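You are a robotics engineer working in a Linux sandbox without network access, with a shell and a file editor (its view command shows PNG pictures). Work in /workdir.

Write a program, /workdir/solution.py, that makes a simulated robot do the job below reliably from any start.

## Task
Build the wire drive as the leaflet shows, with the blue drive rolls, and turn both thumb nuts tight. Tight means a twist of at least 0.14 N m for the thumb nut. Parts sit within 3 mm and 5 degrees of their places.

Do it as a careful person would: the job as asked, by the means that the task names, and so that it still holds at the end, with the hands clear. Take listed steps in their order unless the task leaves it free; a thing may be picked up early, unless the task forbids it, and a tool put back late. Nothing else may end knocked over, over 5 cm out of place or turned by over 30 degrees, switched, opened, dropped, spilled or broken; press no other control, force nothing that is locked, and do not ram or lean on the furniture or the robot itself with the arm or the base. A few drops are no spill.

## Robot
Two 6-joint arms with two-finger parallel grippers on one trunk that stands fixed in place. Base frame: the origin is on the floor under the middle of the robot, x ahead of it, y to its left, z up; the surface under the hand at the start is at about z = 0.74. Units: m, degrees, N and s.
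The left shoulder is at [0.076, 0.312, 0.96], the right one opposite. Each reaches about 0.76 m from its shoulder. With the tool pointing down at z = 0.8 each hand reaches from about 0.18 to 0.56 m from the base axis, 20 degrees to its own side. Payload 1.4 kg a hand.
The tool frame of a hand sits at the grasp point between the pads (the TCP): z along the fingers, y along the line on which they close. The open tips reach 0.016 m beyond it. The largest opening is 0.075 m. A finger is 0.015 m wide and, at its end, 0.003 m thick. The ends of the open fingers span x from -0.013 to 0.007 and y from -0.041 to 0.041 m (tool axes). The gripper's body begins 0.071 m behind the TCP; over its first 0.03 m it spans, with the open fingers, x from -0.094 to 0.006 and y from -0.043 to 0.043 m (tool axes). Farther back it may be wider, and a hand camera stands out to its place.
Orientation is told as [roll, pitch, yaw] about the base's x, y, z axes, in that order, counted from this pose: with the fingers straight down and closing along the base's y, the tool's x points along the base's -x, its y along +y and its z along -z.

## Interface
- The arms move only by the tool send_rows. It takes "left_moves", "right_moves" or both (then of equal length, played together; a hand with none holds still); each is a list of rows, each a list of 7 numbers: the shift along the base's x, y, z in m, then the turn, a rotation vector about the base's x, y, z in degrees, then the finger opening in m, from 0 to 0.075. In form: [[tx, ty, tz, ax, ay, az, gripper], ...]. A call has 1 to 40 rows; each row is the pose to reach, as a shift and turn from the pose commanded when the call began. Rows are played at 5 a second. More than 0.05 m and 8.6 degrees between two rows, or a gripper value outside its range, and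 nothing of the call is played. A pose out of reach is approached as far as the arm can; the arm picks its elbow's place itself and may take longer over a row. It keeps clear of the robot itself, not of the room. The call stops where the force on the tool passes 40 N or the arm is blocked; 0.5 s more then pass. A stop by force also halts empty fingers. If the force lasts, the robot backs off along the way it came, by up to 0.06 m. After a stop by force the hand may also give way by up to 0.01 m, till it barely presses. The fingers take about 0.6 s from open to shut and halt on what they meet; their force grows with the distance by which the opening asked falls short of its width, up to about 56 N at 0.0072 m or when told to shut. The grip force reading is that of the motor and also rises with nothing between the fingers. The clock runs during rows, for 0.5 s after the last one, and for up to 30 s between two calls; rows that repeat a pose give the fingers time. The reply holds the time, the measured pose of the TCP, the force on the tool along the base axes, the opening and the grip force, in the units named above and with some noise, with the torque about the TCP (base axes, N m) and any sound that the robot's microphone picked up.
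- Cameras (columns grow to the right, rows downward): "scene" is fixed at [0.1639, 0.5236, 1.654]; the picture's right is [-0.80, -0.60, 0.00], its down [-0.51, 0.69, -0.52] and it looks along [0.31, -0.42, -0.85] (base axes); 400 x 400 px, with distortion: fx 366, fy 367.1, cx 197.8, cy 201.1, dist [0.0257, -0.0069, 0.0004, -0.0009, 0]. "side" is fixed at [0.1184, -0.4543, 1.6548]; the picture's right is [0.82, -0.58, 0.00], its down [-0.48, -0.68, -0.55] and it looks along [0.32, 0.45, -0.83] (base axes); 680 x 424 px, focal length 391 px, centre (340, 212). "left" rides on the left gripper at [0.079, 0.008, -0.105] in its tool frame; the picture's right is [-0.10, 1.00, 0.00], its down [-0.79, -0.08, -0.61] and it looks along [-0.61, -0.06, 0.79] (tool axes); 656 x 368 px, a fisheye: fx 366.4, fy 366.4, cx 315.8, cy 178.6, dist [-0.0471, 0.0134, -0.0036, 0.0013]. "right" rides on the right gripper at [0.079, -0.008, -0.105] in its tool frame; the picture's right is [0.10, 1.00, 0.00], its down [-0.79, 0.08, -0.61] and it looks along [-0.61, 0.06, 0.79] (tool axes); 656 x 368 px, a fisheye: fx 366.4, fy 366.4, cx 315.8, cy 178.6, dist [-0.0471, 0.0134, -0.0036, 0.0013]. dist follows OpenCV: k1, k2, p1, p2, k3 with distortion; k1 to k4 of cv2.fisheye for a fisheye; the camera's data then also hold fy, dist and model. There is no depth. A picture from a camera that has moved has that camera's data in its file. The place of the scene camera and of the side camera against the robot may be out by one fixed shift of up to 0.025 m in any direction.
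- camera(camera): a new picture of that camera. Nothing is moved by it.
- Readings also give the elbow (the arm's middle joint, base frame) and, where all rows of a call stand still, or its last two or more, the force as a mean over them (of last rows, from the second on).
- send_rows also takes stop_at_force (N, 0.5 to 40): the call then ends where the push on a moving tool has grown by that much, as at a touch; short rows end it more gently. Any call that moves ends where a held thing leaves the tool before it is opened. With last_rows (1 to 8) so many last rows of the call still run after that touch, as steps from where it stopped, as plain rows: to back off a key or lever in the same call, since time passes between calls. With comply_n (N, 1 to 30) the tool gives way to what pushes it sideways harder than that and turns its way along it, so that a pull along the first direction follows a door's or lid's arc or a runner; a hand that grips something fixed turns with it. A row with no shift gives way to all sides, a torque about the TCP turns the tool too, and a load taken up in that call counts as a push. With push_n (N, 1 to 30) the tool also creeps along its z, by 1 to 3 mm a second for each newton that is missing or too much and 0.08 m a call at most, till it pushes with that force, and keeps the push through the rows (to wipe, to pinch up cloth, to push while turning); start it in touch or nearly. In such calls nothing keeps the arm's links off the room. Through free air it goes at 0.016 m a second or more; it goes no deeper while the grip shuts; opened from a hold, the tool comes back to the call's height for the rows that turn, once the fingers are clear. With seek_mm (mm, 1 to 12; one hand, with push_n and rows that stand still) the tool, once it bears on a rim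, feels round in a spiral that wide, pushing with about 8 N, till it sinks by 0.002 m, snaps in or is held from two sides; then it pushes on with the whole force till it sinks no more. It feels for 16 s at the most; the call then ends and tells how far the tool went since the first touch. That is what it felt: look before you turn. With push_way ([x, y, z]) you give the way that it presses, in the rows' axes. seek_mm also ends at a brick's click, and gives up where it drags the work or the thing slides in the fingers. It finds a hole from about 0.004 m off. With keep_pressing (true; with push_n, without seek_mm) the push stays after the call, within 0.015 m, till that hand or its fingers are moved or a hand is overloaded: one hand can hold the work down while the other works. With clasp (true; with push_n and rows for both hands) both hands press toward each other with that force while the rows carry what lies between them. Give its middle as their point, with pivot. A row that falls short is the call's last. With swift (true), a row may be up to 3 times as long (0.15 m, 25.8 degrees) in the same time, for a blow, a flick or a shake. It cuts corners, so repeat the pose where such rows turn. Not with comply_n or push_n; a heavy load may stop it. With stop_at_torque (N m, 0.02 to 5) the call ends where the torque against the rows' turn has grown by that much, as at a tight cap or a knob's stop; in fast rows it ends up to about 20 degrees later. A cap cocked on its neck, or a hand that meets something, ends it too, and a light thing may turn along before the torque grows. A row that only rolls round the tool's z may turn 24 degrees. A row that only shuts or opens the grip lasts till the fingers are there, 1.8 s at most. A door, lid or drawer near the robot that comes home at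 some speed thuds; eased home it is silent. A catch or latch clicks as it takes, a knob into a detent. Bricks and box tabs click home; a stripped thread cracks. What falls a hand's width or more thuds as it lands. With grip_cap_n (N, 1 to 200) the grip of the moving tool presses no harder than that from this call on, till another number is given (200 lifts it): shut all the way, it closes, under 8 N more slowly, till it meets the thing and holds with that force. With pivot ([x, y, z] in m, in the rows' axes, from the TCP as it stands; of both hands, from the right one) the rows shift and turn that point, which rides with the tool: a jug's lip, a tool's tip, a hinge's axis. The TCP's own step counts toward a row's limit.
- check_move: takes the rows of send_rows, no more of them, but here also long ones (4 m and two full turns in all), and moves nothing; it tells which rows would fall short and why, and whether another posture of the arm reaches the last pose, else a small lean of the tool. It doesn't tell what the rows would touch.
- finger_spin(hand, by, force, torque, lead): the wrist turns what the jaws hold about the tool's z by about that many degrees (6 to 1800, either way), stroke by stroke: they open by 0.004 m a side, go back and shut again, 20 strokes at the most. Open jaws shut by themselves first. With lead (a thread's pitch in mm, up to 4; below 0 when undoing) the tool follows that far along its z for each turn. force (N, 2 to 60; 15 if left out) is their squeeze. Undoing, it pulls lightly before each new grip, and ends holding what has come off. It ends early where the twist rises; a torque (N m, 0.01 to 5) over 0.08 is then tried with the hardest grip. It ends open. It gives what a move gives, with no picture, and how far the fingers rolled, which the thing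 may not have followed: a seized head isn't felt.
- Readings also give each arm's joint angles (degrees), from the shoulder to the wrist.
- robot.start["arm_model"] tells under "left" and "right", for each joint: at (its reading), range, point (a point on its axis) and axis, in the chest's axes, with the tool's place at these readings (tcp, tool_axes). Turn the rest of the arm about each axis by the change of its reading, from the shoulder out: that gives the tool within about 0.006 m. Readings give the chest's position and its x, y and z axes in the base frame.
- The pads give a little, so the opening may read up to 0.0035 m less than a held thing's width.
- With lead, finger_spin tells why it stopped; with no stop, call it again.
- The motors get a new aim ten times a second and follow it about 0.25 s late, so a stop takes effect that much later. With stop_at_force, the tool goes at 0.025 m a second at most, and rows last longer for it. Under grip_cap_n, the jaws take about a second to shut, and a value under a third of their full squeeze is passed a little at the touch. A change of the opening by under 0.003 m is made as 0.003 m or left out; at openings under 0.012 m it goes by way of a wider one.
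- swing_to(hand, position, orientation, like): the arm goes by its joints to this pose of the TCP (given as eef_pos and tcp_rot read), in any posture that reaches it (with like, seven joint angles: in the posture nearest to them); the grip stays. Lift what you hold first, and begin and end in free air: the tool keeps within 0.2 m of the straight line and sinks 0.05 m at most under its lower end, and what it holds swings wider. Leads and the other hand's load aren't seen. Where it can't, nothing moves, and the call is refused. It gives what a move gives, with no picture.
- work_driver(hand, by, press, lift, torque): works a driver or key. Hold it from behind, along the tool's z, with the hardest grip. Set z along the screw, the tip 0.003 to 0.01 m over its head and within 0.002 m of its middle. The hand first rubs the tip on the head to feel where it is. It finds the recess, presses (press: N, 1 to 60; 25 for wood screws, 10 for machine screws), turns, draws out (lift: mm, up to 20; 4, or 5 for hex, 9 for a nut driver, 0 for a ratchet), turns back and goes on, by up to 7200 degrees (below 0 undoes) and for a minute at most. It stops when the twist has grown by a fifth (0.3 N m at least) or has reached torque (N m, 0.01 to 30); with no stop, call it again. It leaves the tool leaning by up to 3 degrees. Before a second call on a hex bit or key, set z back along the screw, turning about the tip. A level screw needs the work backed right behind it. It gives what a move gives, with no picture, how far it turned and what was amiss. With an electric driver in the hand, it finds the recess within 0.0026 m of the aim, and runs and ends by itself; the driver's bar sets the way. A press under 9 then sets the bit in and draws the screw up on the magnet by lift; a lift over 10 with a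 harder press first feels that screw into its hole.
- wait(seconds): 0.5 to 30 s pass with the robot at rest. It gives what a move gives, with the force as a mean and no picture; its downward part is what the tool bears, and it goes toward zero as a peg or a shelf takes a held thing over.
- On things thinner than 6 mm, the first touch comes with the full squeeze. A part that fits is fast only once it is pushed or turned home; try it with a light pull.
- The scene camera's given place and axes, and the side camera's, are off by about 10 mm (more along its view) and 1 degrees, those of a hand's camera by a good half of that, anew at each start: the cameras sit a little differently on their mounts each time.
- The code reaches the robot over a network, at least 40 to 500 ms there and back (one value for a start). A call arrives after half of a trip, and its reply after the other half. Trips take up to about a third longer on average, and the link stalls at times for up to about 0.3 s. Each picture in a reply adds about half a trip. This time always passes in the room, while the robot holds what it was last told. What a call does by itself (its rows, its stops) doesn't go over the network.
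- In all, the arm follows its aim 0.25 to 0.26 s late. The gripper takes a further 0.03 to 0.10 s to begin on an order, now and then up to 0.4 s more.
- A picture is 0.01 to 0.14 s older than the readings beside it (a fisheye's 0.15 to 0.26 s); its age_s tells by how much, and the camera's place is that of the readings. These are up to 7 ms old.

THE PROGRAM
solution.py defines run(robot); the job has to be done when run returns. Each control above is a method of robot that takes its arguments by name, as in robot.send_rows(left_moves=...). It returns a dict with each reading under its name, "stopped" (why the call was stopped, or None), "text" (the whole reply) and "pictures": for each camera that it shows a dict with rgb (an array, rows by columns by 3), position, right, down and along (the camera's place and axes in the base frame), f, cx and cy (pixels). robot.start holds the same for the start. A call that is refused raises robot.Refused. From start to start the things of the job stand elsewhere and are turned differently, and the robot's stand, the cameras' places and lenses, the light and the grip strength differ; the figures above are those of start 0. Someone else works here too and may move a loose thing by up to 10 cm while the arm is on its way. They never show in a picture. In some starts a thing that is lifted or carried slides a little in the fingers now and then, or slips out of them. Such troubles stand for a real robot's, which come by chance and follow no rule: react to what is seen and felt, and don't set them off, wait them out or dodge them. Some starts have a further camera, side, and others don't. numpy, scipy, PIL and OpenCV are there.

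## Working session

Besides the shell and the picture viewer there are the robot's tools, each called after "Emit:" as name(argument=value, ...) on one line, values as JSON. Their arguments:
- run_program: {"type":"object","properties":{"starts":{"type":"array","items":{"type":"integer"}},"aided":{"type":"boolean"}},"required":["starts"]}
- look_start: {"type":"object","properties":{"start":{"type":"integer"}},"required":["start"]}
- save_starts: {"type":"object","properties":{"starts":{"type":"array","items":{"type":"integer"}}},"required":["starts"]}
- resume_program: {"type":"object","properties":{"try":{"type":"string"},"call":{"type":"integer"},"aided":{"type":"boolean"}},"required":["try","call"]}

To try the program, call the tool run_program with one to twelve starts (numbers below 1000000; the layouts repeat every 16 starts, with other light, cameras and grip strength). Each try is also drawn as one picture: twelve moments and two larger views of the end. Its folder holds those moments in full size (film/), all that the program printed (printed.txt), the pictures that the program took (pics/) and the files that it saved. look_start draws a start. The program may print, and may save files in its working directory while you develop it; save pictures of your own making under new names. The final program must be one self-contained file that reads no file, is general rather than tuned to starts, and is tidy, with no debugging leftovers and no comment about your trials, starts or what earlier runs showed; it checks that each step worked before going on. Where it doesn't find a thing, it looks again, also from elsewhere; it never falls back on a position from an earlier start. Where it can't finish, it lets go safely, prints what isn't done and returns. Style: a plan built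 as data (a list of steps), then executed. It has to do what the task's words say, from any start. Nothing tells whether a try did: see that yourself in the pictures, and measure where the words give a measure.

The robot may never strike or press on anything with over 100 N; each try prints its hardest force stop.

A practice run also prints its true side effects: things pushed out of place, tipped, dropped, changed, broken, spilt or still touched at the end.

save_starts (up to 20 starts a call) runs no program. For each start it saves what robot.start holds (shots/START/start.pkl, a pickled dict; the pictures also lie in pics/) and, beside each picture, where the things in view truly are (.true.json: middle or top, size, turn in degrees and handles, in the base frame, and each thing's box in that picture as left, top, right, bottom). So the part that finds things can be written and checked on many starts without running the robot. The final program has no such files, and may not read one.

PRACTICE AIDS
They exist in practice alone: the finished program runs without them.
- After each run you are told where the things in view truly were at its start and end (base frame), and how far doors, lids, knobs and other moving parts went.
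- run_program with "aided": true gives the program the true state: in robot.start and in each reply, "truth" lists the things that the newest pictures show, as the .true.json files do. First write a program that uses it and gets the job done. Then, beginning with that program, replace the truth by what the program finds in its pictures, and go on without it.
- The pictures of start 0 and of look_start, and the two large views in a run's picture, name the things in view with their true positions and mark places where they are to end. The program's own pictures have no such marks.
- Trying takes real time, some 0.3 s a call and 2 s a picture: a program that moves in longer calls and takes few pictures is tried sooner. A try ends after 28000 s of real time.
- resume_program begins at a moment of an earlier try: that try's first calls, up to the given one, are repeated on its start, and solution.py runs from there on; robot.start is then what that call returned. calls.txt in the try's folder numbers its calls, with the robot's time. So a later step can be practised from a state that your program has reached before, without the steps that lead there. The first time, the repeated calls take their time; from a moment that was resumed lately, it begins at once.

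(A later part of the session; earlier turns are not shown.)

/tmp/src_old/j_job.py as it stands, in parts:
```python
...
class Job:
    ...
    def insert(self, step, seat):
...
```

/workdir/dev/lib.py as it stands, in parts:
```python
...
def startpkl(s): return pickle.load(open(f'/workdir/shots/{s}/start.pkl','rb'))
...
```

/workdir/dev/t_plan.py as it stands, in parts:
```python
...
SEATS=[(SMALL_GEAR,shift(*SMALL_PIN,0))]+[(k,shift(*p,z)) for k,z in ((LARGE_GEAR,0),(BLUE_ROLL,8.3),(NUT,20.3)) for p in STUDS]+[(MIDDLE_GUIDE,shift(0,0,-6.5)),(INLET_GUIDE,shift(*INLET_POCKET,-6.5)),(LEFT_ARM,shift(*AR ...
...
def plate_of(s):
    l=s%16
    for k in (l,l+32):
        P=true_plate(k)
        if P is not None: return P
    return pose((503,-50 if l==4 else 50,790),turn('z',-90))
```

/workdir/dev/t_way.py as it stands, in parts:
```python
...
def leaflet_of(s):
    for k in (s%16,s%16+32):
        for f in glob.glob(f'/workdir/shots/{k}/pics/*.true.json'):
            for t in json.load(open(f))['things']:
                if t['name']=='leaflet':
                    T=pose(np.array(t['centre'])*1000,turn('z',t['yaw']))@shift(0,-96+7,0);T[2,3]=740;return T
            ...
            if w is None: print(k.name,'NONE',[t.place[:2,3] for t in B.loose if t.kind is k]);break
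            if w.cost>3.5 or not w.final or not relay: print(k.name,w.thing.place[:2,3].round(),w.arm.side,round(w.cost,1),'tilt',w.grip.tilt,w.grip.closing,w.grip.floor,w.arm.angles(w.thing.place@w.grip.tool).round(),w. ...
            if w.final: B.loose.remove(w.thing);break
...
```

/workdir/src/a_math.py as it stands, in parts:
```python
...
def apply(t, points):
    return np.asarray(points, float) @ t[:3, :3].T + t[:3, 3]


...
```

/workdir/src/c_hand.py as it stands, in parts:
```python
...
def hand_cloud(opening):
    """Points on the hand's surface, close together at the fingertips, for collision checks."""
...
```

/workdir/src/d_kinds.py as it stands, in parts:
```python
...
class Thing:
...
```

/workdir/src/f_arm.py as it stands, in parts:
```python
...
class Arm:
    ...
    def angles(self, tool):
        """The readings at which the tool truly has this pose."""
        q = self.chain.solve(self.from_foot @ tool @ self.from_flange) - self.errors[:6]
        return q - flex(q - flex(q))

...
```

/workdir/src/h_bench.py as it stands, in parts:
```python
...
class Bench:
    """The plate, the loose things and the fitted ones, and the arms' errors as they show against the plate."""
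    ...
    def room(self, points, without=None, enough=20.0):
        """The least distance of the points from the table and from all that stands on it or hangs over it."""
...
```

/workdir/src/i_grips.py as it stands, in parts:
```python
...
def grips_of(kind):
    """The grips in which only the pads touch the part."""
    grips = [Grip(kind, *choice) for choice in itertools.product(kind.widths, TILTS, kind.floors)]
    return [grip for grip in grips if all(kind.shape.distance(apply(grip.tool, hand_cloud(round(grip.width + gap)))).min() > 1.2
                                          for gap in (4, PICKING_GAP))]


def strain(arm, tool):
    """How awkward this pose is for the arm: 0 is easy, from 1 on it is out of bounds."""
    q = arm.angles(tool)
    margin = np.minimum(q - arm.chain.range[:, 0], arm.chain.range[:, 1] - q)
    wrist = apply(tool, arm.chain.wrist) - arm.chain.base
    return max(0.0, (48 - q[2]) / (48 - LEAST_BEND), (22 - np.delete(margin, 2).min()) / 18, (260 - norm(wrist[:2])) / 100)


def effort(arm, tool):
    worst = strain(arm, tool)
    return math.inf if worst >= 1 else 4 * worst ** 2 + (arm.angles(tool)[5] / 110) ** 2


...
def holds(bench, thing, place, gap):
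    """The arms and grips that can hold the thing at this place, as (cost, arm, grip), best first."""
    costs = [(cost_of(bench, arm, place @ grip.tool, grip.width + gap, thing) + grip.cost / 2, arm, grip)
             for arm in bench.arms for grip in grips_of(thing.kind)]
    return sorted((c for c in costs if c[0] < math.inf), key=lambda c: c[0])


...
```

```bash
cd /workdir; sed -i 's/min() > 1.2$/min() > 0.9/; s/for gap in (4, PICKING_GAP)/for gap in (5, PICKING_GAP)/' src/i_grips.py; sed -i 's/if w.cost>3.5 or not w.final or not relay:/if (w.cost>3.5 or not w.final or not relay) and k in (LARGE_GEAR,NUT,TENSIONER) or w.cost>5.5:/' dev/t_way.py; cd dev; python3 -c "
from lib import *
for k in (LARGE_GEAR,NUT,TENSIONER): print(k.name,len(grips_of(k)),sorted({g.tilt for g in grips_of(k)}),sorted({g.closing for g in grips_of(k) if g.floor==11}) if not k.round else '')
"; (python3 t_way.py 0 1 2 3 4 5 6 7 > /tmp/w1.txt 2>&1 &  python3 t_way.py 8 9 10 11 12 13 14 15 > /tmp/w2.txt 2>&1; wait); cat /tmp/w1.txt /tmp/w2.txt
```

```text
large gear 264 [-24, -16, -8, 0, 8, 16, 24, 32, 40, 46, 52] 
thumb nut 264 [-24, -16, -8, 0, 8, 16, 24, 32, 40, 46, 52] 
tensioner 420 [-24, -16, -8, 0, 8, 16, 24, 32, 40, 46, 52] [30, 45, 60, 75, 90, 105, 120, 135, 150, 210, 225, 240, 255, 270, 285, 300, 315, 330]
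--- 0 14
tensioner [ 624. -191.] right 2.9 tilt 24 135 11.0 [11. 69. 45. 41. 90.  0.] [ 30.  38. 106.  13.  97.  17.] RELAY [440. -95.] 5.4
tensioner [440. -95.] left 3.2 tilt 24 90 15.7 [47. 60. 62. 34. 95. 12.] [23. 44. 80. 33. 99. 21.]  8.8
--- 1 14
tensioner [ 615. -223.] right 3.0 tilt 24 105 11.0 [ 8. 64. 55. 36. 90.  1.] [ 29.  37. 108.  12.  98.  20.] RELAY [ 436. -106.] 4.6
tensioner [ 436. -106.] left 3.3 tilt 24 90 15.7 [ 49.  66.  50.  45. 105.  39.] [23. 44. 80. 33. 99. 21.]  7.5
--- 2 15
tensioner [598. -66.] right 3.4 tilt 32 90 11.0 [24. 63. 60. 24. 92.  3.] [ 57.  62.  60.  30. 108.  33.] RELAY [397. 161.] 8.1
tensioner [397. 161.] left 3.4 tilt 24 90 15.7 [ 26.  28. 121.  14. 107.  43.] [23. 44. 80. 33. 99. 21.]  11.4
tensioner [ 665. -181.] right 2.1 tilt 32 135 11.0 [11. 74. 38. 35. 90.  1.] [ 21.  56.  74.  22.  72. -29.] RELAY [556. -75.] 2.5
tensioner [556. -75.] right 1.8 tilt 24 90 15.7 [25. 60. 63. 33. 96. 14.] [ 33.  57.  57.  46. 102.  31.]  4.0
--- 3 14
tensioner [ 610. -218.] right 2.9 tilt 24 120 11.0 [ 9. 63. 58. 35. 92.  5.] [ 30.  38. 106.  14. 100.  25.] RELAY [438. -97.] 5.2
tensioner [438. -97.] left 3.2 tilt 24 90 15.7 [47. 61. 60. 36. 98. 19.] [23. 44. 80. 33. 99. 21.]  8.2
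tensioner [607. -17.] right 3.9 tilt 46 180 15.7 [ 20.  72.  44.  31.  54. -43.] [ 26.  26. 142. -35.  87.  -2.] RELAY [ 410. -126.] 2.5
tensioner [ 410. -126.] left 2.1 tilt 24 90 15.7 [ 50.  61.  60.  34.  85. -10.] [ 36.  66.  39.  55. 104.  34.]  4.2
--- 4 14
tensioner [ 609. -251.] right 3.5 tilt 24 90 15.7 [ 6. 61. 60. 35. 95. 12.] [ 36.  66.  39.  55. 104.  34.]  2.0
tensioner [ 727. -256.] left 2.4 tilt -24 45 11.0 [ 40.  23. 185.  -4.  89.   0.] [ 47.  36. 189. -22.  86.   7.] RELAY [ 636. -333.] 2.7
tensioner [ 636. -333.] right 1.8 tilt 24 90 15.7 [-4. 70. 43. 43. 86. -9.] [23. 44. 80. 33. 99. 21.]  4.2
--- 5 15
tensioner [ 651. -217.] right 3.4 tilt 32 90 11.0 [ 8. 66. 54. 27. 92.  4.] [ 35.  36. 111.   4. 105.  27.] RELAY [435. -72.] 7.4
tensioner [435. -72.] left 3.4 tilt 24 90 15.7 [ 47.  60.  61.  43. 108.  49.] [23. 44. 80. 33. 99. 21.]  13.4
tensioner [545. -57.] right 2.7 tilt 32 195 15.7 [ 21.  65.  52.  50.  60. -65.] [ 38.  28. 125.  -6.  86.  -5.] RELAY [369. -46.] 5.1
tensioner [369. -46.] left 2.1 tilt 24 90 15.7 [ 47.  42.  96.  18.  84. -11.] [ 36.  66.  39.  55. 104.  34.]  7.0
--- 6 14
tensioner [ 602. -220.] right 3.1 tilt 24 90 11.0 [  8.  61.  62.  33.  84. -12.] [ 29.  31. 117.  17. 109.  51.] RELAY [ 398. -139.] 5.8
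tensioner [ 398. -139.] left 3.3 tilt 24 90 15.7 [ 54.  63.  55.  40. 101.  28.] [23. 44. 80. 33. 99. 21.]  8.8
tensioner [524. -81.] right 1.6 tilt 8 45 11.0 [24. 72. 39. 63. 95. 38.] [11. 58. 67. 48. 93. 25.] RELAY [ 519. -204.] 2.8
tensioner [ 519. -204.] right 1.8 tilt 24 90 15.7 [ 10.  44.  93.  20.  82. -19.] [ 33.  57.  57.  46. 102.  31.]  4.0
--- 7 15
tensioner [ 668. -243.] right 3.2 tilt 32 120 11.0 [ 5. 71. 44. 32. 90.  0.] [ 31.  34. 115.   1. 103.  23.] RELAY [438. -98.] 5.1
tensioner [438. -98.] left 3.2 tilt 24 90 15.7 [48. 61. 59. 36. 98. 21.] [23. 44. 80. 33. 99. 21.]  7.8
--- 8 15
--- 9 15
tensioner [ 521. -298.] right 2.9 tilt 8 90 11.0 [  1.  56.  70.  46.  87. -18.] [ 23.  38. 103.  33.  96.  49.] RELAY [ 398. -138.] 7.6
tensioner [ 398. -138.] left 3.3 tilt 24 90 15.7 [ 54.  63.  56.  39. 100.  26.] [23. 44. 80. 33. 99. 21.]  12.5
tensioner [540. -74.] right 1.3 tilt 16 75 11.0 [25. 66. 51. 48. 95. 18.] [12. 50. 82. 32. 91.  5.] RELAY [ 517. -200.] 4.6
tensioner [ 517. -200.] right 1.8 tilt 24 90 15.7 [12. 43. 95. 18. 86. -9.] [ 33.  57.  57.  46. 102.  31.]  6.4
--- 10 14
tensioner [ 606. -172.] right 3.1 tilt 24 90 11.0 [13. 65. 55. 36. 91.  2.] [ 32.  39. 104.  14.  98.  20.] RELAY [436. -75.] 5.1
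tensioner [436. -75.] left 3.5 tilt 24 90 15.7 [ 48.  63.  55.  48. 110.  57.] [23. 44. 80. 33. 99. 21.]  8.4
tensioner [561. -44.] right 8.2 tilt 46 180 15.7 [ 17.  77.  32.  60.  44. -76.] [ 31.  30. 133. -27.  74. -15.] RELAY [401. -53.] 2.8
tensioner [401. -53.] left 2.1 tilt 24 90 15.7 [47. 47. 87. 22. 93.  9.] [ 36.  66.  39.  55. 104.  34.]  5.2
--- 11 15
tensioner [ 609. -263.] right 3.1 tilt 24 90 11.0 [ 4. 61. 61. 33. 92.  4.] [ 34.  40. 101.  18. 103.  31.] RELAY [435. -70.] 5.2
tensioner [435. -70.] left 3.4 tilt 24 90 15.7 [ 47.  59.  63.  40. 107.  45.] [23. 44. 80. 33. 99. 21.]  8.5
tensioner [573. -59.] right 2.4 tilt 40 135 11.0 [ 18.  65.  58.  35.  55. -54.] [  9.  51.  87.   4.  74. -20.] RELAY [ 596. -185.] 3.5
tensioner [ 596. -185.] right 1.8 tilt 24 90 15.7 [ 13.  62.  59.  37. 100.  23.] [ 33.  57.  57.  46. 102.  31.]  5.0
--- 12 15
tensioner [473. -89.] left 4.0 tilt 24 90 15.7 [ 45.  72.  38.  51. 105.  40.] [23. 44. 80. 33. 99. 21.]  3.6
--- 13 15
tensioner [544. -70.] right 3.4 tilt 24 150 15.7 [ 23.  62.  59.  42.  73. -43.] [ 29.  37. 106.  12.  91.   4.] RELAY [441. -94.] 7.0
tensioner [441. -94.] left 3.2 tilt 24 90 15.7 [46. 60. 62. 34. 94. 10.] [23. 44. 80. 33. 99. 21.]  11.3
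tensioner [ 725. -212.] right 2.8 tilt 46 105 11.0 [ 8. 77. 39. 17. 91.  1.] [  8.  47. 101. -14.  92.   2.] RELAY [ 596. -226.] 3.3
tensioner [ 596. -226.] right 1.8 tilt 24 90 15.7 [ 9. 59. 64. 33. 97. 16.] [ 33.  57.  57.  46. 102.  31.]  4.7
--- 14 15
tensioner [ 598. -244.] right 2.8 tilt 16 120 11.0 [ 6. 69. 44. 50. 90. -1.] [28. 42. 96. 26. 95. 21.] RELAY [438. -99.] 6.6
tensioner [438. -99.] left 3.3 tilt 24 90 15.7 [48. 62. 58. 37. 99. 23.] [23. 44. 80. 33. 99. 21.]  10.1
--- 15 14
tensioner [ 637. -263.] right 3.0 tilt 24 120 11.0 [ 3. 71. 42. 43. 87. -6.] [ 29.  37. 107.  12.  97.  18.] RELAY [ 437. -101.] 6.0
tensioner [ 437. -101.] left 3.3 tilt 24 90 15.7 [ 48.  62.  57.  38. 100.  26.] [23. 44. 80. 33. 99. 21.]  9.6
```

```bash
cd /workdir; python3 - <<'E'
p='src/i_grips.py';s=open(p).read()
s=s.replace('''    margin = np.minimum(q - arm.chain.range[:, 0], arm.chain.range[:, 1] - q)
''','''    margin = np.r_[np.delete(q - arm.chain.range[:, 0], 2), arm.chain.range[:, 1] - q].min()
''').replace("(22 - np.delete(margin, 2).min()) / 18","(22 - margin) / 18")
s=s.replace('''    worst = strain(arm, tool)
    return math.inf if worst >= 1 else 4 * worst ** 2 + (arm.angles(tool)[5] / 110) ** 2''','''    worst, q = strain(arm, tool), arm.angles(tool)
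    return math.inf if worst >= 1 else 3 * worst ** 2 + (q[5] / 110) ** 2 + (max(0, 90 - q[2]) / 70) ** 2''')
open(p,'w').write(s)
E
cd dev; cat > /tmp/p.py <<'E'
import sys; sys.path.insert(0,'/workdir/dev')
from t_way import *
s=0;d=startpkl(s);B=Bench([Arm(None,n,d) for n in ('left','right')]);B.plate=plate_of(s);B.leaflet=leaflet_of(s)
for i,(k,seat) in enumerate(SEATS):
    if i>=7:
        H=holds(B,Thing(k,B.plate@seat),B.plate@seat,7);print(k.name,len(H))
        for side in ('left','right'):
            for c,a,g in [h for h in H if h[1].side==side][:5]:
                T=B.plate@seat@g.tool;print('  ',side,round(c,1),g.closing,g.tilt,g.floor,'effort %.1f room %.1f'%(effort(a,T),B.room(apply(T,hand_cloud(round(g.width+7))))),a.angles(T).round())
    B.fitted[i]=Thing(k,seat)
E
python3 /tmp/p.py
```

```text
middle guide 16
   left 1.0 0 24 20.0 effort 0.5 room 5.2 [ 26.  54.  61.  53.  68. -62.]
   left 1.1 0 16 25.0 effort 0.6 room 6.3 [ 29.  59.  51.  62.  75. -60.]
   left 1.1 0 24 25.0 effort 0.5 room 6.4 [ 26.  54.  60.  54.  68. -62.]
   left 1.7 0 32 25.0 effort 0.4 room 5.2 [ 24.  51.  68.  47.  60. -63.]
   left 1.7 0 16 20.0 effort 0.6 room 3.8 [ 29.  59.  51.  61.  75. -60.]
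   right 2.0 180 32 25.0 effort 0.7 room 5.2 [ 33.  64.  43.  53.  63. -52.]
   right 3.3 180 32 20.0 effort 0.7 room 2.4 [ 33.  64.  44.  52.  63. -52.]
   right 3.4 180 40 25.0 effort 0.4 room 2.9 [ 31.  58.  57.  40.  56. -51.]
   right 5.5 90 24 25.0 effort 1.3 room 1.1 [ 40.  68.  33.  59. 105.  38.]
   right 5.7 180 46 25.0 effort 0.3 room 1.0 [ 30.  55.  65.  32.  51. -50.]
inlet guide 33
   left 2.9 0 8 25.0 effort 0.6 room 2.7 [ 24.  54.  59.  63.  82. -66.]
   left 2.9 0 16 25.0 effort 0.5 room 2.6 [ 21.  51.  66.  57.  75. -68.]
   left 2.9 0 24 25.0 effort 0.5 room 2.7 [ 19.  48.  71.  52.  67. -70.]
   left 3.0 0 0 25.0 effort 0.8 room 2.8 [ 27.  59.  51.  70.  89. -63.]
   left 3.1 0 24 20.0 effort 0.5 room 2.1 [ 19.  48.  72.  51.  67. -70.]
   right 4.2 180 46 25.0 effort 0.6 room 2.6 [ 36.  66.  45.  37.  54. -43.]
   right 4.3 180 46 20.0 effort 0.6 room 2.1 [ 36.  66.  46.  36.  54. -43.]
   right 5.1 180 40 20.0 effort 2.0 room 2.4 [ 37.  74.  27.  51.  59. -45.]
   right 5.4 180 40 25.0 effort 2.2 room 2.7 [ 37.  74.  25.  52.  59. -45.]
left pressure arm 37
   left 0.4 90 24 30.0 effort 0.2 room 6.3 [24. 52. 63. 43. 99. 23.]
   left 0.6 90 32 30.0 effort 0.1 room 6.3 [ 26.  45.  78.  28. 103.  22.]
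   left 0.7 90 24 33.5 effort 0.2 room 8.3 [24. 52. 62. 44. 99. 23.]
   left 0.7 90 16 30.0 effort 0.6 room 6.3 [23. 63. 41. 61. 96. 23.]
   left 0.9 90 32 33.5 effort 0.1 room 7.9 [ 26.  44.  77.  28. 103.  22.]
   right 2.0 90 46 30.0 effort 0.6 room 5.9 [ 45.  65.  44.  34. 120.  35.]
   right 2.2 90 46 33.5 effort 0.6 room 7.4 [ 45.  65.  43.  34. 120.  35.]
   right 2.3 90 52 30.0 effort 0.3 room 5.8 [ 46.  61.  57.  20. 124.  33.]
   right 2.4 90 52 33.5 effort 0.3 room 7.3 [ 46.  60.  56.  21. 124.  33.]
   right 3.2 180 52 30.0 effort 1.4 room 17.5 [ 30.  72.  33.  42.  46. -47.]
right pressure arm 37
   left 0.8 90 32 30.0 effort 0.3 room 6.3 [ 34.  56.  57.  39. 107.  30.]
   left 1.1 90 32 33.5 effort 0.3 room 7.9 [ 34.  56.  56.  40. 107.  30.]
   left 1.1 90 40 30.0 effort 0.1 room 6.1 [ 35.  50.  72.  24. 111.  29.]
   left 1.4 90 40 33.5 effort 0.1 room 7.6 [ 35.  49.  71.  24. 111.  29.]
   left 1.5 90 46 30.0 effort 0.1 room 5.9 [ 37.  46.  81.  12. 115.  28.]
   right 0.9 90 32 30.0 effort 0.4 room 6.3 [ 35.  59.  50.  43. 107.  31.]
   right 1.2 90 40 30.0 effort 0.2 room 6.1 [ 37.  52.  67.  26. 112.  30.]
   right 1.2 90 32 33.5 effort 0.4 room 7.9 [ 35.  59.  50.  43. 107.  31.]
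   right 1.4 90 40 33.5 effort 0.2 room 7.6 [ 37.  52.  67.  27. 112.  30.]
   right 1.6 90 46 30.0 effort 0.1 room 5.9 [ 38.  49.  76.  15. 116.  29.]
tensioner 12
   left 2.6 90 24 15.7 effort 0.1 room 2.5 [23. 44. 80. 33. 99. 21.]
   left 3.1 90 16 15.7 effort 0.2 room 2.0 [21. 52. 65. 48. 96. 21.]
   left 3.3 90 24 11.0 effort 0.1 room 1.5 [23. 45. 80. 32. 99. 21.]
   left 3.4 105 8 15.7 effort 0.5 room 2.0 [20. 62. 46. 65. 94. 35.]
   left 3.5 90 32 15.7 effort 0.0 room 1.9 [ 24.  39.  92.  19. 102.  21.]
tensioner 63
   left 1.9 90 32 15.7 effort 0.3 room 4.3 [ 38.  56.  59.  38. 109.  34.]
   left 1.9 90 24 15.7 effort 0.8 room 4.7 [ 36.  66.  39.  55. 104.  34.]
   left 2.7 90 24 11.0 effort 0.8 room 2.8 [ 36.  66.  40.  54. 104.  34.]
   left 2.8 75 24 15.7 effort 0.4 room 2.9 [36. 62. 46. 49. 98. 19.]
   left 2.8 90 40 15.7 effort 0.1 room 3.3 [ 40.  50.  73.  23. 114.  33.]
   right 1.4 90 24 15.7 effort 0.3 room 4.7 [ 33.  57.  57.  46. 102.  31.]
   right 1.7 90 32 15.7 effort 0.1 room 4.3 [ 34.  50.  72.  31. 107.  30.]
   right 2.3 90 24 11.0 effort 0.3 room 2.8 [ 33.  57.  57.  45. 102.  31.]
   right 2.5 105 24 15.7 effort 0.2 room 2.9 [32. 55. 60. 41. 96. 16.]
   right 2.8 90 40 15.7 effort 0.1 room 3.3 [ 36.  45.  84.  16. 112.  29.]
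```

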